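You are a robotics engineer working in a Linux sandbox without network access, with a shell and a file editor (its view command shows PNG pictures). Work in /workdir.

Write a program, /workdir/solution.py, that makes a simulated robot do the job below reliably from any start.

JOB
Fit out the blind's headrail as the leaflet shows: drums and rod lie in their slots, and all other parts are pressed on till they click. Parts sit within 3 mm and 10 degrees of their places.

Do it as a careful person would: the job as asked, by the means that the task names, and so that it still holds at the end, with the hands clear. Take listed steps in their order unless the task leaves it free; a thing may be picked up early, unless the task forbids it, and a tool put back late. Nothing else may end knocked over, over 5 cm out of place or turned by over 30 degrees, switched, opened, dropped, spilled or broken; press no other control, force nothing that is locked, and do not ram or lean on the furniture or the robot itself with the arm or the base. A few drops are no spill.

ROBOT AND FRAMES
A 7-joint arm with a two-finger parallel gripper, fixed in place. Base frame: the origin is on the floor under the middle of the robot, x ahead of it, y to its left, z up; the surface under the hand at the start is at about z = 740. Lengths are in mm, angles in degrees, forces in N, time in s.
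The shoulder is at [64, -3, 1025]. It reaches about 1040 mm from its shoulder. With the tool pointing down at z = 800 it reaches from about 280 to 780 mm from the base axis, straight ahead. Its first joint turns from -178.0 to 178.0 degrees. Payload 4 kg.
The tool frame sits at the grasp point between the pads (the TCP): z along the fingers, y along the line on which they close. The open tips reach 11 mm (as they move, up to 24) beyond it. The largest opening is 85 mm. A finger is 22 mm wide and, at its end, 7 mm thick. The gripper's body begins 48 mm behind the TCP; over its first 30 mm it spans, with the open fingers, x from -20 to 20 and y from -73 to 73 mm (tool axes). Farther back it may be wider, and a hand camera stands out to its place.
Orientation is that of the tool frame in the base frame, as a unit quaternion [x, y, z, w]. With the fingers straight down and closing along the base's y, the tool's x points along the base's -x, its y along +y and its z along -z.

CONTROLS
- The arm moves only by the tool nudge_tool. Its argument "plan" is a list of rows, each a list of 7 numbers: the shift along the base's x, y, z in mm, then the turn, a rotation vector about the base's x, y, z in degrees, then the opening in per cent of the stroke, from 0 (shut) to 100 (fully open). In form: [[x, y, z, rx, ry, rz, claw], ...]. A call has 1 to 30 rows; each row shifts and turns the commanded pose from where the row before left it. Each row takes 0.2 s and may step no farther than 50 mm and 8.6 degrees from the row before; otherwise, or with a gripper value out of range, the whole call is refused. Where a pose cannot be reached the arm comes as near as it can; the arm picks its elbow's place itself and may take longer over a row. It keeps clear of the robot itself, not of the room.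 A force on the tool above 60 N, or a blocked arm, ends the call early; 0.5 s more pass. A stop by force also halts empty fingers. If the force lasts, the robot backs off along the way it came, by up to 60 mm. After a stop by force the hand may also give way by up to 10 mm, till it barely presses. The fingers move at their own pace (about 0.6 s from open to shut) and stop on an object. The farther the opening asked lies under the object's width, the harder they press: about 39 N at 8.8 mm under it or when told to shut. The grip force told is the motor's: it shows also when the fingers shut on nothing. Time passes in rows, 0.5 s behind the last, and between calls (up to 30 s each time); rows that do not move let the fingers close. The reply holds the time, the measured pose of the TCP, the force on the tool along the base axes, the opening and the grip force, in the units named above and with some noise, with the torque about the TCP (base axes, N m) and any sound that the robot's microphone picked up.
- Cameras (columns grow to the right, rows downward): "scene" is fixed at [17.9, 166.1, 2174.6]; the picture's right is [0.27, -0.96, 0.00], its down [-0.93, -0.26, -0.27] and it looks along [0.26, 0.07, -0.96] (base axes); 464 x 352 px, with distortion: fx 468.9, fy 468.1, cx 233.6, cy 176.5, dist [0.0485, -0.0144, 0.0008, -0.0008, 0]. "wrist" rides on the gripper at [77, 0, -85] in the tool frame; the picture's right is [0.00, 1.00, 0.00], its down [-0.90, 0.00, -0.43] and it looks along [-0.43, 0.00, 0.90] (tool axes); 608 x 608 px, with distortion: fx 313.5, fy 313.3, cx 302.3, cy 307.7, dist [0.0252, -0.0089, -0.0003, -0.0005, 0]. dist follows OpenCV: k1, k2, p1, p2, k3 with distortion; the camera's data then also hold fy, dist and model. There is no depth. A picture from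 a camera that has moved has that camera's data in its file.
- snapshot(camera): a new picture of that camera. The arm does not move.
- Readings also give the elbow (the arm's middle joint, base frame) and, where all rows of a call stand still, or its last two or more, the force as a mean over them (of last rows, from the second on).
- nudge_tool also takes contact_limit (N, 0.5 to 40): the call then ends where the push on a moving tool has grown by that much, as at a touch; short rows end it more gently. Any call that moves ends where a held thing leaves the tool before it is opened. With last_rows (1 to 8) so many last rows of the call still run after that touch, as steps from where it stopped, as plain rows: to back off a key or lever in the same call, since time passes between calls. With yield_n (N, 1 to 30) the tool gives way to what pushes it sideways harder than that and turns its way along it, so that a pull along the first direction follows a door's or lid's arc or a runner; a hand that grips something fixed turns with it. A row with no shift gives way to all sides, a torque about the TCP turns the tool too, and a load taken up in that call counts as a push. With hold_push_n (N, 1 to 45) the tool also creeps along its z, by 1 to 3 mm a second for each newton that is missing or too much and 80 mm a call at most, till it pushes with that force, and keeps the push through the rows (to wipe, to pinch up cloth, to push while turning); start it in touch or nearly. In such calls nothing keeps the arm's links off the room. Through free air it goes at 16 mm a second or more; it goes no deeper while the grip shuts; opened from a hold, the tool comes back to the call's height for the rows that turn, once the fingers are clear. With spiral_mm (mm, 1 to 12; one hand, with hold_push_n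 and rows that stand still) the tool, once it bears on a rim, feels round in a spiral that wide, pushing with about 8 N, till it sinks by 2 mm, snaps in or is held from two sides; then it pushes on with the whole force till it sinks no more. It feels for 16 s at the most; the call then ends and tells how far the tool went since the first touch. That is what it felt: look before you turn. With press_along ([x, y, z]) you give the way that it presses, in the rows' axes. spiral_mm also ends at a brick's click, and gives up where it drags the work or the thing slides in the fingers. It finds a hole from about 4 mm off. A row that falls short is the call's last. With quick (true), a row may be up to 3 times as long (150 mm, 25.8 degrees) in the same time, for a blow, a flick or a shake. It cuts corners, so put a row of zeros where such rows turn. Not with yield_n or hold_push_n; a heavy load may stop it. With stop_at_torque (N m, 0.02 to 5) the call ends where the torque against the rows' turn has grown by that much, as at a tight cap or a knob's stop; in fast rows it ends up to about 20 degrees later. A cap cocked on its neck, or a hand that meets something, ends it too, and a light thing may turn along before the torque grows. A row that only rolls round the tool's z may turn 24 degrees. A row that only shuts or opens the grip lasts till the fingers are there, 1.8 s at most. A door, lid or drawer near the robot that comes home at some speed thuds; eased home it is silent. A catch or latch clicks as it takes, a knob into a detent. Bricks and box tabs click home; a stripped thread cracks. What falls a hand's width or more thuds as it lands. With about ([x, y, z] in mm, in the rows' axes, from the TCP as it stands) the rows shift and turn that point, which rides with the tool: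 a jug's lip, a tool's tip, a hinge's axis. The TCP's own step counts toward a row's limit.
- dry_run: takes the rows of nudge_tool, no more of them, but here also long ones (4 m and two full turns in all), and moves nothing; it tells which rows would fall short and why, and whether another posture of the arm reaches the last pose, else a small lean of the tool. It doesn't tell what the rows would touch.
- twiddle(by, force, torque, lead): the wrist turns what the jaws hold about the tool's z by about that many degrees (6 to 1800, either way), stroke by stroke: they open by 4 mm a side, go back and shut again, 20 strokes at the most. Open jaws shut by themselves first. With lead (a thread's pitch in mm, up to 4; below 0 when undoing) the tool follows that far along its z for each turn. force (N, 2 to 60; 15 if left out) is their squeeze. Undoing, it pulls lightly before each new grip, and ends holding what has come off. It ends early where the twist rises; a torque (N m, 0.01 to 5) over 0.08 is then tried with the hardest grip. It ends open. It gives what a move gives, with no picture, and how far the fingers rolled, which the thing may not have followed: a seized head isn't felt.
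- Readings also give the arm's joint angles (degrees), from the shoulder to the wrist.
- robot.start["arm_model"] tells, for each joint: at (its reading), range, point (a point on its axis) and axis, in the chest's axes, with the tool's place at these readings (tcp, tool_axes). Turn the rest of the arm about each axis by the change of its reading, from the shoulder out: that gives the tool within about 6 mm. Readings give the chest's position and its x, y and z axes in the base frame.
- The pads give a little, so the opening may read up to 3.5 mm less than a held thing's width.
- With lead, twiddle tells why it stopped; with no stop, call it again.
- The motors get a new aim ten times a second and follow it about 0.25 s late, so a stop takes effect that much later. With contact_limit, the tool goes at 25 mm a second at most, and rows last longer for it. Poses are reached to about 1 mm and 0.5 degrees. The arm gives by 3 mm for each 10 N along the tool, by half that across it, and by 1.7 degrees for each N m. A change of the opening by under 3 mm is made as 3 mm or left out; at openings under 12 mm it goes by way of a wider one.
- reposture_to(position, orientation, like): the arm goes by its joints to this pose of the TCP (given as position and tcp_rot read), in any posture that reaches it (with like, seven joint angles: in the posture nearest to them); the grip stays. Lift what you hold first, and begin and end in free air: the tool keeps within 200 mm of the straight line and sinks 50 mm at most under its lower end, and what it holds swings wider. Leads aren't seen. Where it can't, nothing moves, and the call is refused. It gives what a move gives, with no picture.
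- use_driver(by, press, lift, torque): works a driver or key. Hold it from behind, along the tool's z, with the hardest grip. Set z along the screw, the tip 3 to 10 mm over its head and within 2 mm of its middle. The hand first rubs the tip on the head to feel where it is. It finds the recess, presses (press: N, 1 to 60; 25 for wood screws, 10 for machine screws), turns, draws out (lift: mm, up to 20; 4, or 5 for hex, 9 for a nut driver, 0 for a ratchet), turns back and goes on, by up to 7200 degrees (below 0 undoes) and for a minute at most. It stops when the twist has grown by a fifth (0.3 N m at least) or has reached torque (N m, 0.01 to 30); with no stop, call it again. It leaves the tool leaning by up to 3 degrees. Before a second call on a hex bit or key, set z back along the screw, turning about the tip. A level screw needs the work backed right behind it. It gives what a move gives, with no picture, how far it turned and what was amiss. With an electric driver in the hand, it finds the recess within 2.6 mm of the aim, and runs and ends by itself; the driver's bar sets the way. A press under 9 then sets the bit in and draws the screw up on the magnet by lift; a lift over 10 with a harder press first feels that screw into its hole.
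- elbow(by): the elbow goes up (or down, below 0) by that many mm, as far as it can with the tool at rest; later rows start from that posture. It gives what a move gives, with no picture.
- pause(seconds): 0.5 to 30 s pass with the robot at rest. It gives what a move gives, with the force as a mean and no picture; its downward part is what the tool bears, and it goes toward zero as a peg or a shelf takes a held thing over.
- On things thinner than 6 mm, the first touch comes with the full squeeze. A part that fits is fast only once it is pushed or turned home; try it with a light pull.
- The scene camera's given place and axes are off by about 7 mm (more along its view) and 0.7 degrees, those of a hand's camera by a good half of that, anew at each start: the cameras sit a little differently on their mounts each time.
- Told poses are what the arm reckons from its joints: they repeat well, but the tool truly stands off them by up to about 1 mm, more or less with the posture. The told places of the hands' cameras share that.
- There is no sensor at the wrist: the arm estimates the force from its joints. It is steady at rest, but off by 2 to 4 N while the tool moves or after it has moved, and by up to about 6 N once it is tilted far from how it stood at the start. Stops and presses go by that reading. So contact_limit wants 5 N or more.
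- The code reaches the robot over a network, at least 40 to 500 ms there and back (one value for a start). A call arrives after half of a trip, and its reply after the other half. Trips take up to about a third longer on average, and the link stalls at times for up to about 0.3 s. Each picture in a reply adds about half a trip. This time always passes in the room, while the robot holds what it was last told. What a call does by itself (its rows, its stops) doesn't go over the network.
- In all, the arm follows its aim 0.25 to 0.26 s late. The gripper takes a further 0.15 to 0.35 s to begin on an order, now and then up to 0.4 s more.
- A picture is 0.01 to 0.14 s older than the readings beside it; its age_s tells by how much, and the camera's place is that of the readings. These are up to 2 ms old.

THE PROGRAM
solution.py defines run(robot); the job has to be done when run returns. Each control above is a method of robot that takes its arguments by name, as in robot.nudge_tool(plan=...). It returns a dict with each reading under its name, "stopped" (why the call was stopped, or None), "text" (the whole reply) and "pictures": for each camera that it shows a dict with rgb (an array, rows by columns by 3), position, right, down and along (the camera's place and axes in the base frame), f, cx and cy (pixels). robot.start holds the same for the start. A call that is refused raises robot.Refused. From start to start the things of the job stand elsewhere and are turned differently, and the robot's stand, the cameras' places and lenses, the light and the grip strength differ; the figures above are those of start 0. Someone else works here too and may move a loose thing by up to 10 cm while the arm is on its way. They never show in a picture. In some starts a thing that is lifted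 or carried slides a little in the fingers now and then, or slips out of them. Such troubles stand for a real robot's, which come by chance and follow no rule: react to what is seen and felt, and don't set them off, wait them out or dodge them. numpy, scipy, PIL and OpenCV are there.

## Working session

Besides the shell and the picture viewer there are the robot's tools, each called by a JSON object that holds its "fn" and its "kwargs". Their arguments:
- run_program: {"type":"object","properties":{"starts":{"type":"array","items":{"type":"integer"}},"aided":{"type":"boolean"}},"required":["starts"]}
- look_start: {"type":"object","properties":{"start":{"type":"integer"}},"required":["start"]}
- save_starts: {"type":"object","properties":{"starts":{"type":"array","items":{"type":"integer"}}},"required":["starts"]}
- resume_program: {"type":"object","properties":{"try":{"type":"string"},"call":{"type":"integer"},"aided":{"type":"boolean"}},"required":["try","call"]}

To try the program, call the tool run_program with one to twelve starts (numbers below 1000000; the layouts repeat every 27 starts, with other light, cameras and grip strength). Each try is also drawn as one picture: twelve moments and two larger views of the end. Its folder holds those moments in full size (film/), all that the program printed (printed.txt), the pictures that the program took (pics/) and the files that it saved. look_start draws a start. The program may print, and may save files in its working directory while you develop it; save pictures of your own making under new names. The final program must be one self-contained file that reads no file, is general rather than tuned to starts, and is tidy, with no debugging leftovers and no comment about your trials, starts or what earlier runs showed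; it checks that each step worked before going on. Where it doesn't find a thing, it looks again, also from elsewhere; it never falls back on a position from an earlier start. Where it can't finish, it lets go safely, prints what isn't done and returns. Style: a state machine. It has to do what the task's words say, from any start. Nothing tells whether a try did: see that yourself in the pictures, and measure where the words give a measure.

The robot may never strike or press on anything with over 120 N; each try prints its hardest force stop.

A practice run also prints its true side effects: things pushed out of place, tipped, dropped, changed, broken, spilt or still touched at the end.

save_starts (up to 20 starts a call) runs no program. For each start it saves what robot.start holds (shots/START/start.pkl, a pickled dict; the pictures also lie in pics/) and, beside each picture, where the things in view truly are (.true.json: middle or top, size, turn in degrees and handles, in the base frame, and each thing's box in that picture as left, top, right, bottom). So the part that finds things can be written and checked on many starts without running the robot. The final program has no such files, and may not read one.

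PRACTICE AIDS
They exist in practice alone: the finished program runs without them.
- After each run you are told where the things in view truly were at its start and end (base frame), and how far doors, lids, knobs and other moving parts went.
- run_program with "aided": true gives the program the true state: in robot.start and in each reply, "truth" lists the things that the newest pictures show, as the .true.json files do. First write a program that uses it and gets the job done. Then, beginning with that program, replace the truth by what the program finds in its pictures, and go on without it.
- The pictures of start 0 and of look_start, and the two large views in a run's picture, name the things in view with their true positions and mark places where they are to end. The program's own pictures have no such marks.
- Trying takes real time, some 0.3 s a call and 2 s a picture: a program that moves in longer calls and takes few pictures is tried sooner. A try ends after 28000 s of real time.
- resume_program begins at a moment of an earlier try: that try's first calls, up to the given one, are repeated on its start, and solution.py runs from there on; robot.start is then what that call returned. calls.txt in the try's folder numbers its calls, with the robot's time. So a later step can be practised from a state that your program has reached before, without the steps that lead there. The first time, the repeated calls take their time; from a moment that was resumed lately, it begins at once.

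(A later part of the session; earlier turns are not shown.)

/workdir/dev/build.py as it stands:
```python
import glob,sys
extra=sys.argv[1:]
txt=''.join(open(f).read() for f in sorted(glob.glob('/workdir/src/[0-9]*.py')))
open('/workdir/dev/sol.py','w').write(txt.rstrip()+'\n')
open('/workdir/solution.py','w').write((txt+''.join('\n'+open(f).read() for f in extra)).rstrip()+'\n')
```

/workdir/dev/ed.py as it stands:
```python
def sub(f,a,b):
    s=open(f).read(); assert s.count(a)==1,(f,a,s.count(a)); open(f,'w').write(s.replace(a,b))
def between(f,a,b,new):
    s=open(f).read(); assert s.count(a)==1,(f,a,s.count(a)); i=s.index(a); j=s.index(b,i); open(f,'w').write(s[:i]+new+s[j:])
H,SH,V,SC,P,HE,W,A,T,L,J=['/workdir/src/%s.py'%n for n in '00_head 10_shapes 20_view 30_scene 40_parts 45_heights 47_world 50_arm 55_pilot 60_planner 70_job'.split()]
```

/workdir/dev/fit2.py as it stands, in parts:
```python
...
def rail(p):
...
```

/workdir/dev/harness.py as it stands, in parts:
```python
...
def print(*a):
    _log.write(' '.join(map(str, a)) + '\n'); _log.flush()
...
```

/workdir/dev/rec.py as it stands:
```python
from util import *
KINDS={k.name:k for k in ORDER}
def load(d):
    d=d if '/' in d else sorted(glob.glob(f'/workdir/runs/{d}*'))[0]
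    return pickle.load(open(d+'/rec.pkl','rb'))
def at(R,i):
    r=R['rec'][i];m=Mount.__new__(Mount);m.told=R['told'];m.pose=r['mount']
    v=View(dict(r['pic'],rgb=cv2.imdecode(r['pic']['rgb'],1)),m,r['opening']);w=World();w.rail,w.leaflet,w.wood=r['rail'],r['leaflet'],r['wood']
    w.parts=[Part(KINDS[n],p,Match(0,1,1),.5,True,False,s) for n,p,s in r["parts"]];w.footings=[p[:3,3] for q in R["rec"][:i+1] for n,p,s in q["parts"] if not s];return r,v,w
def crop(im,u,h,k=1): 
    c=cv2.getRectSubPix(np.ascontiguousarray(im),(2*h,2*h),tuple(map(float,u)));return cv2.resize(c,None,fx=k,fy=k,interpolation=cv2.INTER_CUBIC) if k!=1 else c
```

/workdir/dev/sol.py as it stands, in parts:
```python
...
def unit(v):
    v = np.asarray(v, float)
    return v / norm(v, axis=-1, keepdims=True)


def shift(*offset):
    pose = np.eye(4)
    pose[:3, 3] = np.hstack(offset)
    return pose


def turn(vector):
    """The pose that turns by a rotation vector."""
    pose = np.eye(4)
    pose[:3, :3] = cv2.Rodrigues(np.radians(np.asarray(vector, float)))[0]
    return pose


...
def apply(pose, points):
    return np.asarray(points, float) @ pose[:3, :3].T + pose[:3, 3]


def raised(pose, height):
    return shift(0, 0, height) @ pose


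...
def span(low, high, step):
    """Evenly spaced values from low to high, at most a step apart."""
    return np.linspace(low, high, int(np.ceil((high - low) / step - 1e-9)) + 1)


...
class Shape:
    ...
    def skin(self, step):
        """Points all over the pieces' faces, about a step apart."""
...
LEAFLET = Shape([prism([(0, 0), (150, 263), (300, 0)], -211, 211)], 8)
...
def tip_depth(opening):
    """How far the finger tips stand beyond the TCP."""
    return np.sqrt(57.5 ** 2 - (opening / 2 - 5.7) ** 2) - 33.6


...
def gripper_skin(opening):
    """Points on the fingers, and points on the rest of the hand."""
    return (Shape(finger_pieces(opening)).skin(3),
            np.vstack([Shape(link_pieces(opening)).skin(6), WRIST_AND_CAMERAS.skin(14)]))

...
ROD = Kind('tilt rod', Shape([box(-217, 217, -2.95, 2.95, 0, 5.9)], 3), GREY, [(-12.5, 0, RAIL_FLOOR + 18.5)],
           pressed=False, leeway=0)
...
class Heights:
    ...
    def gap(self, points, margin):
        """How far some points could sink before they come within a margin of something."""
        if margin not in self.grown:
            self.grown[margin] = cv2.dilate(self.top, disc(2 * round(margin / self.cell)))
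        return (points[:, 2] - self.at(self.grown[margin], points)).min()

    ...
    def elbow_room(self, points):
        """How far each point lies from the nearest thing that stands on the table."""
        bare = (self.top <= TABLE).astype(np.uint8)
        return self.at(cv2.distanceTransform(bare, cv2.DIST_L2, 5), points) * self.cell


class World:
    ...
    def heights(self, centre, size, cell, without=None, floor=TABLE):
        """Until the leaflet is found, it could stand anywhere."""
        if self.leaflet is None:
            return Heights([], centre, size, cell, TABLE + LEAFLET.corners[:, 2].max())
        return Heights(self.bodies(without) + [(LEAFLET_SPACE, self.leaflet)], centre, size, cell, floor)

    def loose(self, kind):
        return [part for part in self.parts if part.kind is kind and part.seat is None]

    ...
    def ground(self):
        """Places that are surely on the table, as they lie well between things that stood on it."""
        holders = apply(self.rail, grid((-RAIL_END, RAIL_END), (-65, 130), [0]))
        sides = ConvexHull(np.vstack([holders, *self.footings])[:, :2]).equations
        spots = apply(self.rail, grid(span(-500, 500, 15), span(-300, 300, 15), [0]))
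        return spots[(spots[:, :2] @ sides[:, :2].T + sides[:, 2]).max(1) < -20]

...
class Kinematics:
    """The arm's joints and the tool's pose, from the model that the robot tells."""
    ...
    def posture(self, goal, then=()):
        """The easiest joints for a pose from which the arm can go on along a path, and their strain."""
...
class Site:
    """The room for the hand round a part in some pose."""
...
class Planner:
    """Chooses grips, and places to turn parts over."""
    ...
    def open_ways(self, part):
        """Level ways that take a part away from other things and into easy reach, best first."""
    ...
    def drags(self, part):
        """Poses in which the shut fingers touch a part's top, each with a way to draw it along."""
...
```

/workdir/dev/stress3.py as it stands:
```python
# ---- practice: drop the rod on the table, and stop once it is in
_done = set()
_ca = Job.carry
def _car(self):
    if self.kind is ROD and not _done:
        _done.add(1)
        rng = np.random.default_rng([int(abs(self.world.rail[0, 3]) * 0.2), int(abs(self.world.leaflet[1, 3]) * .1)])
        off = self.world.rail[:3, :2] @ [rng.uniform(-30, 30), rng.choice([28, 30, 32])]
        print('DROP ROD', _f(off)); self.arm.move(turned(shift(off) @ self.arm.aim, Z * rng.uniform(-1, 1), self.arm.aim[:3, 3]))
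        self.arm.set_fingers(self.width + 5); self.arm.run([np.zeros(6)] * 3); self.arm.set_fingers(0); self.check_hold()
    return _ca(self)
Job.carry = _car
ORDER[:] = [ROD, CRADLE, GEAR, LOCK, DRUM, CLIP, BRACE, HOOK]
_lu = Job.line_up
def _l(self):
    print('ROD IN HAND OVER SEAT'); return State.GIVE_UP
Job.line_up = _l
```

View /workdir/runs/028_start172/film.png

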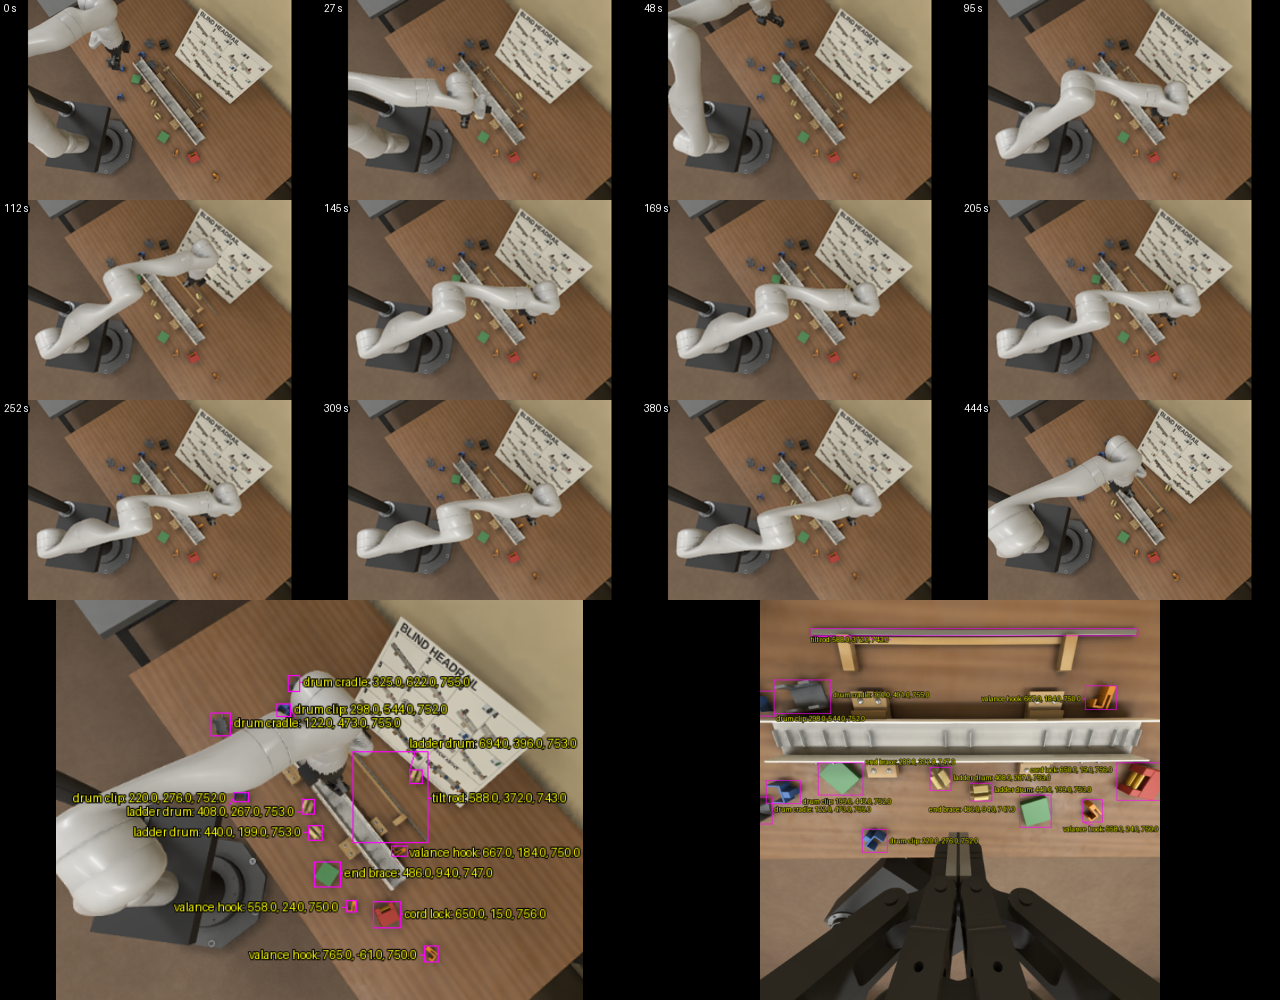

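```bash
cd /workdir/dev; export OMP_NUM_THREADS=1; python3 - <<'E'
from rec import *
for run in ('028_start172','028_start175'):
    R=load(run);i=[k for k,r in enumerate(R['rec']) if r['state']=='examine'][9]
    r,v,w=at(R,i);K=Kinematics(R['start']);pl=Planner(w,K)
    p=w.loose(ROD)[0];t=time.time();print((inv(w.rail)@p.pose)[:3],(inv(w.rail)@w.leaflet)[:2])
    print([(q.kind.name,apply(inv(w.rail),q.middle)) for q in w.parts if apply(inv(w.rail),q.middle)[1]>90])
    print([inv(w.rail)[:3,:3]@x for x in pl.open_ways(p)][:5],time.time()-t)
    things=w.heights(p.middle,800,1,without=p);outline=apply(p.pose,p.kind.shape.skin(3))
    print([things.elbow_room(outline+w.rail[:3,1]*y).min() for y in range(0,30,3)])
    g=apply(inv(w.rail),w.ground());print(g[abs(g[:,0])<40].max(0))
E
```

```text
[[  1.     0.     0.    22.28]
 [ -0.     1.     0.   134.45]
 [ -0.    -0.     1.     0.14]] [[  0.99  -0.14   0.    14.01]
 [  0.14   0.99   0.   236.67]]
[('ladder drum', array([ 86.06, 156.36,  13.58])), ('tilt gear', array([-279.08,  189.67,   15.37])), ('drum cradle', array([-340.52,  124.91,   15.62])), ('tilt rod', array([ 22.28, 134.45,   3.09]))]
[] 1.2463147640228271
[np.float32(1.0), np.float32(0.0), np.float32(0.0), np.float32(0.0), np.float32(0.0), np.float32(0.0), np.float32(0.0), np.float32(0.0), np.float32(0.0), np.float32(0.0)]
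[ 37.31 150.     0.  ]
[[  1.    -0.     0.   -16.4 ]
 [  0.     1.     0.   139.29]
 [ -0.    -0.     1.    -0.41]] [[  1.    -0.02   0.   -19.5 ]
 [  0.02   1.     0.   200.41]]
[('drum clip', array([-328.94,  163.99,   11.88])), ('tilt rod', array([-16.4 , 139.29,   2.54]))]
[array([-19.31,   5.19,   0.02]), array([-19.93,  -1.72,   0.03])] 1.2419548034667969
[np.float32(5.6), np.float32(8.4), np.float32(11.199999), np.float32(13.999998), np.float32(17.596897), np.float32(20.396896), np.float32(23.196896), np.float32(20.396896), np.float32(16.799997), np.float32(13.999998)]
[ 37.31 120.     0.  ]
```

```bash
cd /workdir/dev; export OMP_NUM_THREADS=1; python3 - <<'E'
from ed import *
sub(W,"""        sides = ConvexHull(np.vstack([holders, *self.footings])[:, :2]).equations
""","""        foot = apply(self.leaflet, LEAFLET.pieces[0][:, 0])
        sides = ConvexHull(np.vstack([holders, foot, *self.footings])[:, :2]).equations
""")
E
cd /workdir; python3 dev/build.py dev/harness.py dev/stress3.py; cd dev; python3 - <<'E'
from rec import *
print(LEAFLET.pieces[0][:, 0])
for run in ('028_start175',):
    R=load(run);i=[k for k,r in enumerate(R['rec']) if r['state']=='examine'][9]
    r,v,w=at(R,i);K=Kinematics(R['start']);pl=Planner(w,K)
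    p=w.loose(ROD)[0];t=time.time()
    print([inv(w.rail)[:3,:3]@x for x in pl.open_ways(p)][:5],time.time()-t)
    for tool,way in itertools.islice(pl.drags(p),2):
        T=inv(w.rail)@tool;print(apply(T,[0,0,tip_depth(0)]),T[:3,2],T[:3,1],inv(w.rail)[:3,:3]@way,time.time()-t)
E
```

```text
[[-211.    0.    0.]
 [ 211.    0.    0.]]
[array([-11.46,  16.39,  -0.  ]), array([ 8.47, 18.12, -0.03]), array([-5.16, 19.32, -0.01]), array([14.16, 14.13, -0.03]), array([-16.37,  11.49,   0.01])] 1.3246266841888428
[-20.4  145.03   5.49] [-0. -0. -1.] [ 0.26  0.97 -0.  ] [-11.46  16.39  -0.  ] 4.124936103820801
[-20.4  145.03   5.49] [-0. -0. -1.] [-0.26 -0.97  0.  ] [-11.46  16.39  -0.  ] 4.1329076290130615
```

{"fn": "run_program", "kwargs": {"starts": [175,176,177,178], "aided": true}}

```text
start 175: the program ran to its end; ended at 250 s after 93 calls; force stops 0; side effects: none; picture: runs/029_start175/film.png
truly, at the start (base frame, mm): ladder drum middle [519.0, 121.0, 753.0], turned 112.0 degrees; ladder drum middle [501.0, 405.0, 753.0], turned -25.0 degrees; ladder drum middle [503.0, 197.0, 753.0], turned 76.0 degrees; tilt rod middle [553.0, 440.0, 759.0], turned -45.0 degrees; drum cradle middle [348.0, 560.0, 755.0], turned 44.0 degrees; drum cradle middle [207.0, 426.0, 755.0], turned 135.0 degrees; drum cradle middle [288.0, 347.0, 755.0], turned -128.0 degrees; tilt gear middle [232.0, 615.0, 755.0], turned -46.0 degrees; cord lock middle [419.0, 119.0, 756.0], turned 0.0 degrees; drum clip middle [361.0, 712.0, 752.0], turned 68.0 degrees; drum clip middle [136.0, 532.0, 752.0], turned 108.0 degrees; drum clip middle [270.0, 497.0, 752.0], turned -176.0 degrees; end brace middle [389.0, 219.0, 747.0], turned 112.0 degrees; end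 brace middle [332.0, 276.0, 747.0], turned -64.0 degrees; valance hook middle [707.0, 113.0, 750.0], turned -69.0 degrees; valance hook middle [615.0, 54.0, 750.0], turned 62.0 degrees
truly, at the end (base frame, mm): ladder drum middle [519.0, 121.0, 753.0], turned 112.0 degrees; ladder drum middle [501.0, 405.0, 753.0], turned -25.0 degrees; ladder drum middle [503.0, 197.0, 753.0], turned 76.0 degrees; tilt rod middle [553.0, 439.0, 759.0], turned -45.0 degrees; drum cradle middle [348.0, 560.0, 755.0], turned 44.0 degrees; drum cradle middle [207.0, 426.0, 755.0], turned 135.0 degrees; drum cradle middle [288.0, 347.0, 755.0], turned -128.0 degrees; tilt gear middle [232.0, 615.0, 755.0], turned -46.0 degrees; cord lock middle [419.0, 119.0, 756.0], turned 0.0 degrees; drum clip middle [361.0, 712.0, 752.0], turned 68.0 degrees; drum clip middle [136.0, 532.0, 752.0], turned 108.0 degrees; drum clip middle [270.0, 497.0, 752.0], turned -176.0 degrees; end brace middle [389.0, 219.0, 747.0], turned 112.0 degrees; end brace middle [332.0, 276.0, 747.0], turned -64.0 degrees; valance hook middle [707.0, 113.0, 750.0], turned -69.0 degrees; valance hook middle [615.0, 54.0, 750.0], turned 62.0 degrees
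left 17 troubles 2 cpu 77 MB 458

start 176: the program ran to its end; ended at 457 s after 154 calls; force stops 0; side effects: none; picture: runs/029_start176/film.png
truly, at the start (base frame, mm): ladder drum middle [420.0, 191.0, 753.0], turned -46.0 degrees; ladder drum middle [543.0, 169.0, 753.0], turned -15.0 degrees; ladder drum middle [562.0, 75.0, 753.0], turned -180.0 degrees; tilt rod middle [518.0, 475.0, 759.0], turned -45.0 degrees; drum cradle middle [151.0, 583.0, 755.0], turned -70.0 degrees; drum cradle middle [215.0, 697.0, 755.0], turned -36.0 degrees; drum cradle middle [475.0, 450.0, 755.0], turned 107.0 degrees; tilt gear middle [211.0, 525.0, 755.0], turned -172.0 degrees; cord lock middle [772.0, 177.0, 756.0], turned -152.0 degrees; drum clip middle [267.0, 632.0, 752.0], turned -132.0 degrees; drum clip middle [348.0, 381.0, 752.0], turned 131.0 degrees; drum clip middle [232.0, 785.0, 752.0], turned -154.0 degrees; end brace middle [394.0, 297.0, 747.0], turned 122.0 degrees; end brace middle [194.0, 403.0, 747.0], turned 134.0 degrees; valance hook middle [849.0, 328.0, 750.0], turned -85.0 degrees; valance hook middle [359.0, 237.0, 750.0], turned -42.0 degrees
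truly, at the end (base frame, mm): ladder drum middle [420.0, 191.0, 753.0], turned -46.0 degrees; ladder drum middle [543.0, 169.0, 753.0], turned -15.0 degrees; ladder drum middle [562.0, 75.0, 753.0], turned -180.0 degrees; tilt rod middle [525.0, 506.0, 743.0], turned -45.0 degrees; drum cradle middle [151.0, 583.0, 755.0], turned -70.0 degrees; drum cradle middle [215.0, 697.0, 755.0], turned -36.0 degrees; drum cradle middle [475.0, 450.0, 755.0], turned 107.0 degrees; tilt gear middle [211.0, 525.0, 755.0], turned -172.0 degrees; cord lock middle [772.0, 177.0, 756.0], turned -152.0 degrees; drum clip middle [267.0, 632.0, 752.0], turned -132.0 degrees; drum clip middle [348.0, 381.0, 752.0], turned 131.0 degrees; drum clip middle [232.0, 785.0, 752.0], turned -154.0 degrees; end brace middle [394.0, 297.0, 747.0], turned 122.0 degrees; end brace middle [194.0, 403.0, 747.0], turned 134.0 degrees; valance hook middle [359.0, 237.0, 750.0], turned -42.0 degrees; valance hook middle [610.0, 37.0, 750.0], turned -150.0 degrees
left 17 troubles 14 cpu 187 MB 458

start 177: the program ran to its end; ended at 284 s after 107 calls; force stops 0; side effects: none; picture: runs/029_start177/film.png
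truly, at the start (base frame, mm): ladder drum middle [459.0, 187.0, 753.0], turned 138.0 degrees; ladder drum middle [517.0, -24.0, 753.0], turned 78.0 degrees; ladder drum middle [682.0, -63.0, 753.0], turned -6.0 degrees; tilt rod middle [518.0, 404.0, 759.0], turned -45.0 degrees; drum cradle middle [356.0, 124.0, 755.0], turned -96.0 degrees; drum cradle middle [167.0, 602.0, 755.0], turned -98.0 degrees; drum cradle middle [143.0, 439.0, 755.0], turned -135.0 degrees; tilt gear middle [273.0, 355.0, 755.0], turned -90.0 degrees; cord lock middle [488.0, 81.0, 756.0], turned -95.0 degrees; drum clip middle [323.0, 525.0, 752.0], turned 132.0 degrees; drum clip middle [113.0, 371.0, 752.0], turned 90.0 degrees; drum clip middle [400.0, 625.0, 752.0], turned 179.0 degrees; end brace middle [266.0, 243.0, 747.0], turned 48.0 degrees; end brace middle [415.0, 244.0, 747.0], turned 164.0 degrees; valance hook middle [786.0, 183.0, 750.0], turned -19.0 degrees; valance hook middle [624.0, 22.0, 750.0], turned -64.0 degrees
truly, at the end (base frame, mm): ladder drum middle [459.0, 187.0, 753.0], turned 138.0 degrees; ladder drum middle [517.0, -24.0, 753.0], turned 78.0 degrees; ladder drum middle [682.0, -63.0, 753.0], turned -6.0 degrees; tilt rod middle [518.0, 405.0, 759.0], turned -45.0 degrees; drum cradle middle [356.0, 124.0, 755.0], turned -96.0 degrees; drum cradle middle [167.0, 602.0, 755.0], turned -98.0 degrees; drum cradle middle [143.0, 439.0, 755.0], turned -135.0 degrees; tilt gear middle [273.0, 355.0, 755.0], turned -90.0 degrees; cord lock middle [488.0, 81.0, 756.0], turned -95.0 degrees; drum clip middle [323.0, 525.0, 752.0], turned 132.0 degrees; drum clip middle [113.0, 371.0, 752.0], turned 90.0 degrees; drum clip middle [400.0, 625.0, 752.0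], turned 179.0 degrees; end brace middle [266.0, 243.0, 747.0], turned 48.0 degrees; end brace middle [415.0, 244.0, 747.0], turned 164.0 degrees; valance hook middle [786.0, 183.0, 750.0], turned -19.0 degrees; valance hook middle [624.0, 22.0, 750.0], turned -64.0 degrees
left 17 troubles 3 cpu 74 MB 458

start 178: the program ran to its end; ended at 483 s after 154 calls; force stops 0; side effects: none; picture: runs/029_start178/film.png
truly, at the start (base frame, mm): ladder drum middle [300.0, -305.0, 753.0], turned 42.0 degrees; ladder drum middle [197.0, -533.0, 753.0], turned 11.0 degrees; ladder drum middle [121.0, -443.0, 753.0], turned -10.0 degrees; tilt rod middle [369.0, -624.0, 759.0], turned -135.0 degrees; drum cradle middle [479.0, -268.0, 755.0], turned -6.0 degrees; drum cradle middle [545.0, -530.0, 755.0], turned -53.0 degrees; drum cradle middle [400.0, -226.0, 755.0], turned -138.0 degrees; tilt gear middle [643.0, -399.0, 755.0], turned 79.0 degrees; cord lock middle [70.0, -601.0, 756.0], turned -50.0 degrees; drum clip middle [361.0, -370.0, 752.0], turned 57.0 degrees; drum clip middle [510.0, -197.0, 752.0], turned -116.0 degrees; drum clip middle [299.0, -460.0, 752.0], turned -117.0 degrees; end brace middle [456.0, -477.0, 764.0], turned 8.0 degrees; end brace middle [197.0, -400.0, 747.0], turned 119.0 degrees; valance hook middle [103.0, -775.0, 750.0], turned -66.0 degrees; valance hook middle [298.0, -626.0, 750.0], turned -41.0 degrees
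truly, at the end (base frame, mm): ladder drum middle [300.0, -305.0, 753.0], turned 42.0 degrees; ladder drum middle [197.0, -533.0, 753.0], turned 11.0 degrees; ladder drum middle [121.0, -443.0, 753.0], turned -10.0 degrees; tilt rod middle [393.0, -639.0, 743.0], turned -135.0 degrees; drum cradle middle [479.0, -268.0, 755.0], turned -6.0 degrees; drum cradle middle [545.0, -530.0, 755.0], turned -53.0 degrees; drum cradle middle [400.0, -226.0, 755.0], turned -138.0 degrees; tilt gear middle [643.0, -399.0, 755.0], turned 79.0 degrees; cord lock middle [70.0, -601.0, 756.0], turned -50.0 degrees; drum clip middle [361.0, -370.0, 752.0], turned 57.0 degrees; drum clip middle [299.0, -460.0, 752.0], turned -117.0 degrees; end brace middle [456.0, -477.0, 764.0], turned 8.0 degrees; end brace middle [197.0, -400.0, 747.0], turned 119.0 degrees; valance hook middle [103.0, -775.0, 750.0], turned -66.0 degrees; valance hook middle [298.0, -626.0, 750.0], turned -41.0 degrees; valance hook middle [-41.0, -679.0, 750.0], turned -175.0 degrees
left 17 troubles 14 cpu 196 MB 458
```

```bash
cd /workdir/dev; export OMP_NUM_THREADS=1; python3 - <<'E'
from rec import *
for run in ('029_start176','029_start178'):
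    R=load(run);i=[k for k,r in enumerate(R['rec']) if r['state']=='examine'][9]
    r,v,w=at(R,i);K=Kinematics(R['start']);pl=Planner(w,K)
    p=w.loose(ROD)[0];t=time.time();print((inv(w.rail)@p.pose)[:3],(inv(w.rail)@w.leaflet)[:2])
    print([(q.kind.name,apply(inv(w.rail),q.middle)) for q in w.parts if apply(inv(w.rail),q.middle)[1]>90])
    ways=pl.open_ways(p);print([inv(w.rail)[:3,:3]@x for x in ways][:5],time.time()-t)
    site=Site(w,p,p.pose);fingers,rest=gripper_skin(0);weight=apply(p.pose,ROD.weight_centre)
    out=[]
    for ahead,way,lean,heading,roll in itertools.product((0,7),ways[:4],(0,20,40,55),range(0,360,30),range(0,360,90)):
        tool=shift(weight+ahead*unit(way))@turn(Z*heading)@turn(Y*(180+lean))@turn(Z*roll)@shift(0,0,-tip_depth(0))
        tool=raised(tool,-site.own.gap(apply(tool,fingers),0))
        g=[min(site.others.gap(apply(tool,h)+s*way,3) for s in span(0,1,.2)) for h in (fingers,rest)]
        out.append((min(g),g,ahead,lean,K.posture(raised(tool,60),[tool,shift(way)@tool])[1] if min(g)>2 else None))
    print(sorted(out,key=lambda o:-o[0])[:3])
E
```

```text
[[  1.    -0.01  -0.   -16.4 ]
 [  0.01   1.     0.   134.71]
 [  0.    -0.     1.     0.49]] [[   0.98    0.2    -0.   -100.43]
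 [  -0.2     0.98   -0.    237.78]]
[('valance hook', array([338.12, 237.03,  10.66])), ('drum clip', array([-421.19,  124.8 ,   12.07])), ('tilt rod', array([-16.4 , 134.71,   3.44]))]
[array([ 1.76, 19.92, -0.  ]), array([-5.16, 19.32, -0.01]), array([-11.46,  16.39,  -0.01]), array([ 8.47, 18.12,  0.  ]), array([-57.94,  15.58,  -0.05])] 1.0818631649017334
[(np.float64(5.88909912109375), [np.float64(5.88909912109375), np.float64(19.643929393839016)], 7, 20, inf), (np.float64(5.88897705078125), [np.float64(5.88897705078125), np.float64(20.13822971614502)], 7, 40, inf), (np.float64(5.88897705078125), [np.float64(5.88897705078125), np.float64(17.181556420531365)], 7, 40, inf)]
[[ -1.     0.    -0.    -6.65]
 [ -0.    -1.     0.   134.89]
 [ -0.     0.     1.     0.25]] [[  0.99  -0.11  -0.   106.17]
 [  0.11   0.99   0.   225.16]]
[('tilt gear', array([-352.58,  142.21,   15.07])), ('drum cradle', array([-190.39,  165.45,   15.2 ])), ('tilt rod', array([ -6.65, 134.89,   3.2 ]))]
[array([-59.77,   5.25,  -0.02]), array([-19.92,   1.75,  -0.01]), array([19.32,  5.17,  0.  ])] 1.155296802520752
[(np.float64(3.298367772023539), [np.float64(3.298367772023539), np.float64(7.44364963802002)], 7, 40, inf), (np.float64(1.5781029287448973), [np.float64(1.5781029287448973), np.float64(5.627935680310543)], 7, 40, None), (np.float64(1.0709529191206002), [np.float64(1.0709529191206002), np.float64(2.7907282453485323)], 7, 40, None)]
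```

```bash
cd /workdir; python3 dev/build.py; cp -r src src_v23; tail -22 solution.py; grep -c "harness\|pickle\|open(" solution.py
```

```text
                self.plan_set_down()
                self.carry()
                self.set_down()
            except Trouble:
                if self.held is not None:
                    self.arm.step(TABLE - apply(self.arm.aim, self.load)[:, 2].min(), pace=5, contact_limit=8)
                    self.arm.set_fingers(self.width + RAIL_ROOMS[0].slack)
        return State.PARK

    def park(self):
        """Take the hand well clear, to where it overlooks the work."""
        self.pilot.rise()
        self.arm.step(60)
        if self.world.leaflet is not None:
            for pose in self.pilot.viewpoints(self.world.rail[:3, 3], 360, way=self.world.rail[:3, 1]):
                if self.pilot.travel(pose):
                    break
        return State.DONE


def run(robot):
    Job(robot).run()
0
```

{"fn": "run_program", "kwargs": {"starts": [206,207,208,209,210,211,212]}}

```text
start 206: the program ran to its end; ended at 2169 s after 1087 calls; force stops 0; side effects: none; picture: runs/030_start206/film.png
truly, at the start (base frame, mm): ladder drum middle [271.0, 442.0, 753.0], turned 68.0 degrees; ladder drum middle [660.0, 90.0, 753.0], turned -149.0 degrees; ladder drum middle [470.0, 67.0, 753.0], turned -15.0 degrees; tilt rod middle [518.0, 475.0, 759.0], turned -45.0 degrees; drum cradle middle [110.0, 623.0, 755.0], turned -136.0 degrees; drum cradle middle [349.0, 574.0, 755.0], turned -169.0 degrees; drum cradle middle [212.0, 390.0, 755.0], turned -146.0 degrees; tilt gear middle [247.0, 659.0, 755.0], turned 44.0 degrees; cord lock middle [744.0, 146.0, 756.0], turned 129.0 degrees; drum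 clip middle [393.0, 762.0, 752.0], turned 63.0 degrees; drum clip middle [385.0, 682.0, 752.0], turned 75.0 degrees; drum clip middle [227.0, 736.0, 752.0], turned -168.0 degrees; end brace middle [379.0, 371.0, 747.0], turned 15.0 degrees; end brace middle [581.0, 60.0, 747.0], turned -76.0 degrees; valance hook middle [641.0, 259.0, 750.0], turned 89.0 degrees; valance hook middle [699.0, 205.0, 750.0], turned -41.0 degrees
truly, at the end (base frame, mm): ladder drum middle [332.0, 510.0, 780.0], turned -45.0 degrees; ladder drum middle [552.0, 290.0, 780.0], turned 135.0 degrees; ladder drum middle [442.0, 400.0, 780.0], turned 135.0 degrees; tilt rod middle [433.0, 409.0, 779.0], turned 135.0 degrees; drum cradle middle [552.0, 290.0, 773.0], turned 135.0 degrees; drum cradle middle [332.0, 509.0, 773.0], turned 135.0 degrees; drum cradle middle [442.0, 400.0, 773.0], turned 135.0 degrees; tilt gear middle [285.0, 556.0, 781.0], turned -46.0 degrees; cord lock middle [600.0, 241.0, 781.0], turned 135.0 degrees; drum clip middle [442.0, 400.0, 792.0], turned -45.0 degrees; drum clip middle [332.0, 510.0, 792.0], turned -45.0 degrees; drum clip middle [552.0, 290.0, 792.0], turned -45.0 degrees; end brace middle [252.0, 590.0, 782.0], turned -45.0 degrees; end brace middle [632.0, 209.0, 782.0], turned -45.0 degrees; valance hook middle [383.0, 411.0, 793.0], turned -45.0 degrees; valance hook middle [556.0, 238.0, 793.0], turned -45.0 degrees

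start 207: the program ran to its end; ended at 1951 s after 1004 calls; force stops 0; side effects: none; picture: runs/030_start207/film.png
truly, at the start (base frame, mm): ladder drum middle [264.0, -717.0, 753.0], turned -121.0 degrees; ladder drum middle [141.0, -456.0, 753.0], turned -3.0 degrees; ladder drum middle [415.0, -425.0, 753.0], turned -29.0 degrees; tilt rod middle [404.0, -518.0, 759.0], turned -135.0 degrees; drum cradle middle [606.0, -341.0, 755.0], turned -52.0 degrees; drum cradle middle [582.0, -65.0, 755.0], turned 24.0 degrees; drum cradle middle [206.0, -362.0, 755.0], turned 157.0 degrees; tilt gear middle [512.0, -337.0, 755.0], turned 115.0 degrees; cord lock middle [-13.0, -563.0, 756.0], turned 21.0 degrees; drum clip middle [262.0, -304.0, 752.0], turned 170.0 degrees; drum clip middle [341.0, -175.0, 752.0], turned -103.0 degrees; drum clip middle [324.0, -246.0, 752.0], turned -89.0 degrees; end brace middle [476.0, -203.0, 747.0], turned -180.0 degrees; end brace middle [75.0, -619.0, 747.0], turned -106.0 degrees; valance hook middle [192.0, -731.0, 750.0], turned -80.0 degrees; valance hook middle [185.0, -662.0, 750.0], turned 2.0 degrees
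truly, at the end (base frame, mm): ladder drum middle [219.0, -552.0, 780.0], turned -135.0 degrees; ladder drum middle [329.0, -442.0, 780.0], turned 45.0 degrees; ladder drum middle [439.0, -332.0, 780.0], turned 45.0 degrees; tilt rod middle [338.0, -434.0, 779.0], turned -135.0 degrees; drum cradle middle [438.0, -332.0, 773.0], turned 45.0 degrees; drum cradle middle [219.0, -552.0, 773.0], turned -135.0 degrees; drum cradle middle [329.0, -442.0, 773.0], turned -135.0 degrees; tilt gear middle [486.0, -285.0, 781.0], turned -135.0 degrees; cord lock middle [170.0, -600.0, 781.0], turned -135.0 degrees; drum clip middle [329.0, -442.0, 792.0], turned -135.0 degrees; drum clip middle [219.0, -552.0, 792.0], turned -135.0 degrees; drum clip middle [439.0, -332.0, 792.0], turned -135.0 degrees; end brace middle [519.0, -252.0, 782.0], turned -135.0 degrees; end brace middle [138.0, -632.0, 782.0], turned -135.0 degrees; valance hook middle [443.0, -280.0, 793.0], turned -135.0 degrees; valance hook middle [340.0, -383.0, 793.0], turned -135.0 degrees

start 208: the program ran to its end; ended at 2001 s after 995 calls; force stops 0; side effects: none; picture: runs/030_start208/film.png
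truly, at the start (base frame, mm): ladder drum middle [580.0, 86.0, 753.0], turned -16.0 degrees; ladder drum middle [543.0, 149.0, 753.0], turned -54.0 degrees; ladder drum middle [615.0, 15.0, 753.0], turned 64.0 degrees; tilt rod middle [481.0, 474.0, 758.0], turned -39.0 degrees; drum cradle middle [67.0, 523.0, 755.0], turned -135.0 degrees; drum cradle middle [218.0, 731.0, 755.0], turned -174.0 degrees; drum cradle middle [314.0, 266.0, 755.0], turned -165.0 degrees; tilt gear middle [144.0, 473.0, 755.0], turned -151.0 degrees; cord lock middle [761.0, 167.0, 756.0], turned -41.0 degrees; drum clip middle [398.0, 697.0, 752.0], turned -3.0 degrees; drum clip middle [273.0, 397.0, 752.0], turned 91.0 degrees; drum clip middle [54.0, 619.0, 752.0], turned 0.0 degrees; end brace middle [316.0, 646.0, 747.0], turned -89.0 degrees; end brace middle [382.0, 218.0, 747.0], turned 86.0 degrees; valance hook middle [684.0, 87.0, 750.0], turned -65.0 degrees; valance hook middle [741.0, 263.0, 750.0], turned -87.0 degrees
truly, at the end (base frame, mm): ladder drum middle [442.0, 400.0, 780.0], turned 135.0 degrees; ladder drum middle [332.0, 509.0, 780.0], turned -45.0 degrees; ladder drum middle [552.0, 290.0, 780.0], turned -45.0 degrees; tilt rod middle [433.0, 409.0, 779.0], turned 135.0 degrees; drum cradle middle [442.0, 400.0, 773.0], turned 135.0 degrees; drum cradle middle [552.0, 290.0, 773.0], turned 135.0 degrees; drum cradle middle [332.0, 509.0, 773.0], turned 135.0 degrees; tilt gear middle [285.0, 556.0, 781.0], turned -45.0 degrees; cord lock middle [600.0, 241.0, 781.0], turned 135.0 degrees; drum clip middle [442.0, 400.0, 792.0], turned -45.0 degrees; drum clip middle [332.0, 509.0, 792.0], turned 135.0 degrees; drum clip middle [552.0, 290.0, 792.0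], turned -45.0 degrees; end brace middle [252.0, 590.0, 782.0], turned -45.0 degrees; end brace middle [632.0, 209.0, 782.0], turned -45.0 degrees; valance hook middle [556.0, 238.0, 793.0], turned -45.0 degrees; valance hook middle [383.0, 411.0, 793.0], turned -45.0 degrees
drum clip: it slipped out of the fingers

start 209: the program ran to its end; ended at 2389 s after 1016 calls; force stops 0; side effects: none; picture: runs/030_start209/film.png
truly, at the start (base frame, mm): ladder drum middle [351.0, 174.0, 753.0], turned 123.0 degrees; ladder drum middle [296.0, 345.0, 753.0], turned -81.0 degrees; ladder drum middle [291.0, 212.0, 753.0], turned -166.0 degrees; tilt rod middle [447.0, 475.0, 759.0], turned -45.0 degrees; drum cradle middle [114.0, 787.0, 755.0], turned -2.0 degrees; drum cradle middle [364.0, 316.0, 755.0], turned -156.0 degrees; drum cradle middle [91.0, 588.0, 755.0], turned -171.0 degrees; tilt gear middle [231.0, 663.0, 755.0], turned -81.0 degrees; cord lock middle [658.0, 253.0, 756.0], turned -11.0 degrees; drum clip middle [385.0, 473.0, 752.0], turned 92.0 degrees; drum clip middle [145.0, 486.0, 752.0], turned -128.0 degrees; drum clip middle [216.0, 805.0, 752.0], turned 130.0 degrees; end brace middle [236.0, 397.0, 747.0], turned -169.0 degrees; end brace middle [119.0, 393.0, 747.0], turned -154.0 degrees; valance hook middle [823.0, 173.0, 750.0], turned 41.0 degrees; valance hook middle [446.0, 176.0, 750.0], turned 118.0 degrees
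truly, at the end (base frame, mm): ladder drum middle [481.0, 290.0, 780.0], turned 135.0 degrees; ladder drum middle [261.0, 510.0, 780.0], turned 135.0 degrees; ladder drum middle [371.0, 400.0, 780.0], turned 135.0 degrees; tilt rod middle [362.0, 409.0, 779.0], turned 135.0 degrees; drum cradle middle [481.0, 290.0, 773.0], turned -45.0 degrees; drum cradle middle [371.0, 400.0, 773.0], turned 135.0 degrees; drum cradle middle [262.0, 509.0, 773.0], turned 135.0 degrees; tilt gear middle [214.0, 556.0, 781.0], turned -45.0 degrees; cord lock middle [530.0, 241.0, 781.0], turned 135.0 degrees; drum clip middle [371.0, 400.0, 792.0], turned -45.0 degrees; drum clip middle [261.0, 510.0, 792.0], turned -45.0 degrees; drum clip middle [481.0, 290.0, 792.0], turned -45.0 degrees; end brace middle [181.0, 590.0, 782.0], turned -45.0 degrees; end brace middle [561.0, 209.0, 782.0], turned -45.0 degrees; valance hook middle [485.0, 238.0, 793.0], turned -45.0 degrees; valance hook middle [210.0, 514.0, 793.0], turned -45.0 degrees
cord lock: it slipped out of the fingers

start 210: the program ran to its end; ended at 2148 s after 947 calls; force stops 0; side effects: none; picture: runs/030_start210/film.png
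truly, at the start (base frame, mm): ladder drum middle [549.0, -155.0, 753.0], turned 24.0 degrees; ladder drum middle [665.0, -284.0, 753.0], turned 124.0 degrees; ladder drum middle [617.0, -439.0, 753.0], turned 178.0 degrees; tilt rod middle [752.0, 20.0, 759.0], turned -90.0 degrees; drum cradle middle [518.0, 111.0, 755.0], turned -179.0 degrees; drum cradle middle [596.0, 461.0, 755.0], turned -71.0 degrees; drum cradle middle [511.0, 193.0, 755.0], turned 104.0 degrees; tilt gear middle [715.0, 400.0, 755.0], turned 70.0 degrees; cord lock middle [471.0, -145.0, 756.0], turned 165.0 degrees; drum clip middle [552.0, 336.0, 752.0], turned -84.0 degrees; drum clip middle [796.0, 78.0, 752.0], turned 110.0 degrees; drum clip middle [567.0, 260.0, 752.0], turned 175.0 degrees; end brace middle [547.0, 9.0, 747.0], turned -39.0 degrees; end brace middle [431.0, 73.0, 747.0], turned 57.0 degrees; valance hook middle [442.0, 1.0, 750.0], turned 179.0 degrees; valance hook middle [698.0, -166.0, 750.0], turned 102.0 degrees
truly, at the end (base frame, mm): ladder drum middle [645.0, 175.0, 780.0], turned -90.0 degrees; ladder drum middle [645.0, 21.0, 780.0], turned -90.0 degrees; ladder drum middle [645.0, -135.0, 780.0], turned -90.0 degrees; tilt rod middle [645.0, 32.0, 779.0], turned 90.0 degrees; drum cradle middle [645.0, 20.0, 773.0], turned -90.0 degrees; drum cradle middle [645.0, -135.0, 773.0], turned -90.0 degrees; drum cradle middle [645.0, 175.0, 773.0], turned 90.0 degrees; tilt gear middle [645.0, 242.0, 781.0], turned -90.0 degrees; cord lock middle [645.0, -204.0, 781.0], turned -90.0 degrees; drum clip middle [645.0, -135.0, 792.0], turned -90.0 degrees; drum clip middle [645.0, 21.0, 792.0], turned -90.0 degrees; drum clip middle [645.0, 175.0,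 792.0], turned -90.0 degrees; end brace middle [645.0, 289.0, 782.0], turned 90.0 degrees; end brace middle [645.0, -249.0, 782.0], turned 90.0 degrees; valance hook middle [611.0, 215.0, 793.0], turned -90.0 degrees; valance hook middle [611.0, 70.0, 793.0], turned -90.0 degrees
tilt gear: it slipped out of the fingers
end brace: it slipped out of the fingers
end brace: it has moved in the fingers

start 211: the program ran to its end; ended at 2163 s after 1007 calls; force stops 0; side effects: none; picture: runs/030_start211/film.png
truly, at the start (base frame, mm): ladder drum middle [451.0, 145.0, 753.0], turned 128.0 degrees; ladder drum middle [378.0, 225.0, 753.0], turned 175.0 degrees; ladder drum middle [353.0, 346.0, 753.0], turned 160.0 degrees; tilt rod middle [518.0, 404.0, 759.0], turned -45.0 degrees; drum cradle middle [300.0, 287.0, 755.0], turned 61.0 degrees; drum cradle middle [134.0, 468.0, 755.0], turned -64.0 degrees; drum cradle middle [250.0, 434.0, 755.0], turned 32.0 degrees; tilt gear middle [187.0, 538.0, 755.0], turned -13.0 degrees; cord lock middle [745.0, 189.0, 756.0], turned -84.0 degrees; drum clip middle [268.0, 574.0, 752.0], turned -158.0 degrees; drum clip middle [309.0, 781.0, 752.0], turned -34.0 degrees; drum clip middle [99.0, 620.0, 752.0], turned 79.0 degrees; end brace middle [176.0, 358.0, 747.0], turned -148.0 degrees; end brace middle [76.0, 403.0, 747.0], turned -140.0 degrees; valance hook middle [701.0, 54.0, 750.0], turned 121.0 degrees; valance hook middle [529.0, -19.0, 750.0], turned -33.0 degrees
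truly, at the end (base frame, mm): ladder drum middle [552.0, 220.0, 780.0], turned 135.0 degrees; ladder drum middle [443.0, 329.0, 780.0], turned -45.0 degrees; ladder drum middle [332.0, 439.0, 780.0], turned 135.0 degrees; tilt rod middle [434.0, 338.0, 779.0], turned 135.0 degrees; drum cradle middle [332.0, 438.0, 773.0], turned -45.0 degrees; drum cradle middle [442.0, 329.0, 773.0], turned 135.0 degrees; drum cradle middle [552.0, 219.0, 773.0], turned -45.0 degrees; tilt gear middle [285.0, 486.0, 781.0], turned -45.0 degrees; cord lock middle [600.0, 170.0, 781.0], turned -45.0 degrees; drum clip middle [332.0, 439.0, 792.0], turned -45.0 degrees; drum clip middle [552.0, 220.0, 792.0], turned -45.0 degrees; drum clip middle [443.0, 329.0, 792.0], turned -45.0 degrees; end brace middle [252.0, 519.0, 782.0], turned -45.0 degrees; end brace middle [632.0, 139.0, 782.0], turned -45.0 degrees; valance hook middle [383.0, 340.0, 793.0], turned -45.0 degrees; valance hook middle [280.0, 443.0, 793.0], turned -45.0 degrees
ladder drum: the fingers did not shut on it as planned

start 212: the program ran to its end; ended at 1933 s after 914 calls; force stops 0; side effects: none; picture: runs/030_start212/film.png
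truly, at the start (base frame, mm): ladder drum middle [290.0, -78.0, 753.0], turned -6.0 degrees; ladder drum middle [552.0, -60.0, 753.0], turned 152.0 degrees; ladder drum middle [378.0, -245.0, 753.0], turned -39.0 degrees; tilt rod middle [602.0, -130.0, 759.0], turned -90.0 degrees; drum cradle middle [413.0, -91.0, 755.0], turned 120.0 degrees; drum cradle middle [444.0, 123.0, 755.0], turned -179.0 degrees; drum cradle middle [572.0, 239.0, 755.0], turned -13.0 degrees; tilt gear middle [365.0, 100.0, 755.0], turned -179.0 degrees; cord lock middle [373.0, -326.0, 756.0], turned 142.0 degrees; drum clip middle [702.0, 103.0, 752.0], turned 151.0 degrees; drum clip middle [737.0, 186.0, 752.0], turned 163.0 degrees; drum clip middle [608.0, 134.0, 752.0], turned -91.0 degrees; end brace middle [493.0, 238.0, 747.0], turned -46.0 degrees; end brace middle [318.0, 221.0, 747.0], turned 155.0 degrees; valance hook middle [427.0, -533.0, 750.0], turned 110.0 degrees; valance hook middle [457.0, -451.0, 750.0], turned -173.0 degrees
truly, at the end (base frame, mm): ladder drum middle [495.0, -285.0, 780.0], turned -90.0 degrees; ladder drum middle [495.0, 25.0, 780.0], turned 90.0 degrees; ladder drum middle [495.0, -130.0, 780.0], turned 90.0 degrees; tilt rod middle [495.0, -117.0, 779.0], turned -90.0 degrees; drum cradle middle [495.0, 25.0, 773.0], turned -90.0 degrees; drum cradle middle [495.0, -130.0, 773.0], turned 90.0 degrees; drum cradle middle [495.0, -285.0, 773.0], turned 90.0 degrees; tilt gear middle [495.0, 92.0, 781.0], turned -90.0 degrees; cord lock middle [495.0, -354.0, 781.0], turned -90.0 degrees; drum clip middle [495.0, -130.0, 792.0], turned -90.0 degrees; drum clip middle [495.0, -285.0, 792.0], turned -90.0 degrees; drum clip middle [495.0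, 25.0, 792.0], turned -90.0 degrees; end brace middle [495.0, 139.0, 782.0], turned -90.0 degrees; end brace middle [495.0, -399.0, 782.0], turned -90.0 degrees; valance hook middle [461.0, -325.0, 793.0], turned -90.0 degrees; valance hook middle [461.0, -80.0, 793.0], turned -90.0 degrees
ladder drum: it does not lie where it was seen
```

```bash
cd /workdir; cat > dev/ends.py <<'E'
import sys,glob,cv2,numpy as np
ims=[]
for d in sorted(sum([glob.glob(f'/workdir/runs/{r}_*') for r in sys.argv[1:]],[])):
    im=cv2.imread(d+'/film.png')[600:1000,760:1160][70:230];im=cv2.resize(im,None,fx=2,fy=2,interpolation=cv2.INTER_CUBIC)
    cv2.putText(im,d[-3:],(4,24),0,0.9,(255,255,255),2);ims.append(im)
if len(ims)%2: ims.append(ims[0]*0)
cv2.imwrite('/workdir/tmp/a.png',np.vstack([np.hstack(ims[k:k+2]) for k in range(0,len(ims),2)]))
E
python3 dev/ends.py 030; ls runs/030_start208/pics | wc -l; head -c 600 runs/030_start208/pics/$(ls runs/030_start208/pics | tail -2 | head -1)
```

```text
382
{"position": [719.9, 95.5, 916.8], "right": [0.147, -0.9891, 0.0064], "down": [-0.7488, -0.1071, 0.654], "along": [-0.6463, -0.1009, -0.7564], "f": 313.5, "cx": 302.3, "cy": 307.7, "fy": 313.3, "dist": [0.0252, -0.0089, -0.0003, -0.0005, 0], "model": "radial", "age_s": 0.105}
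```

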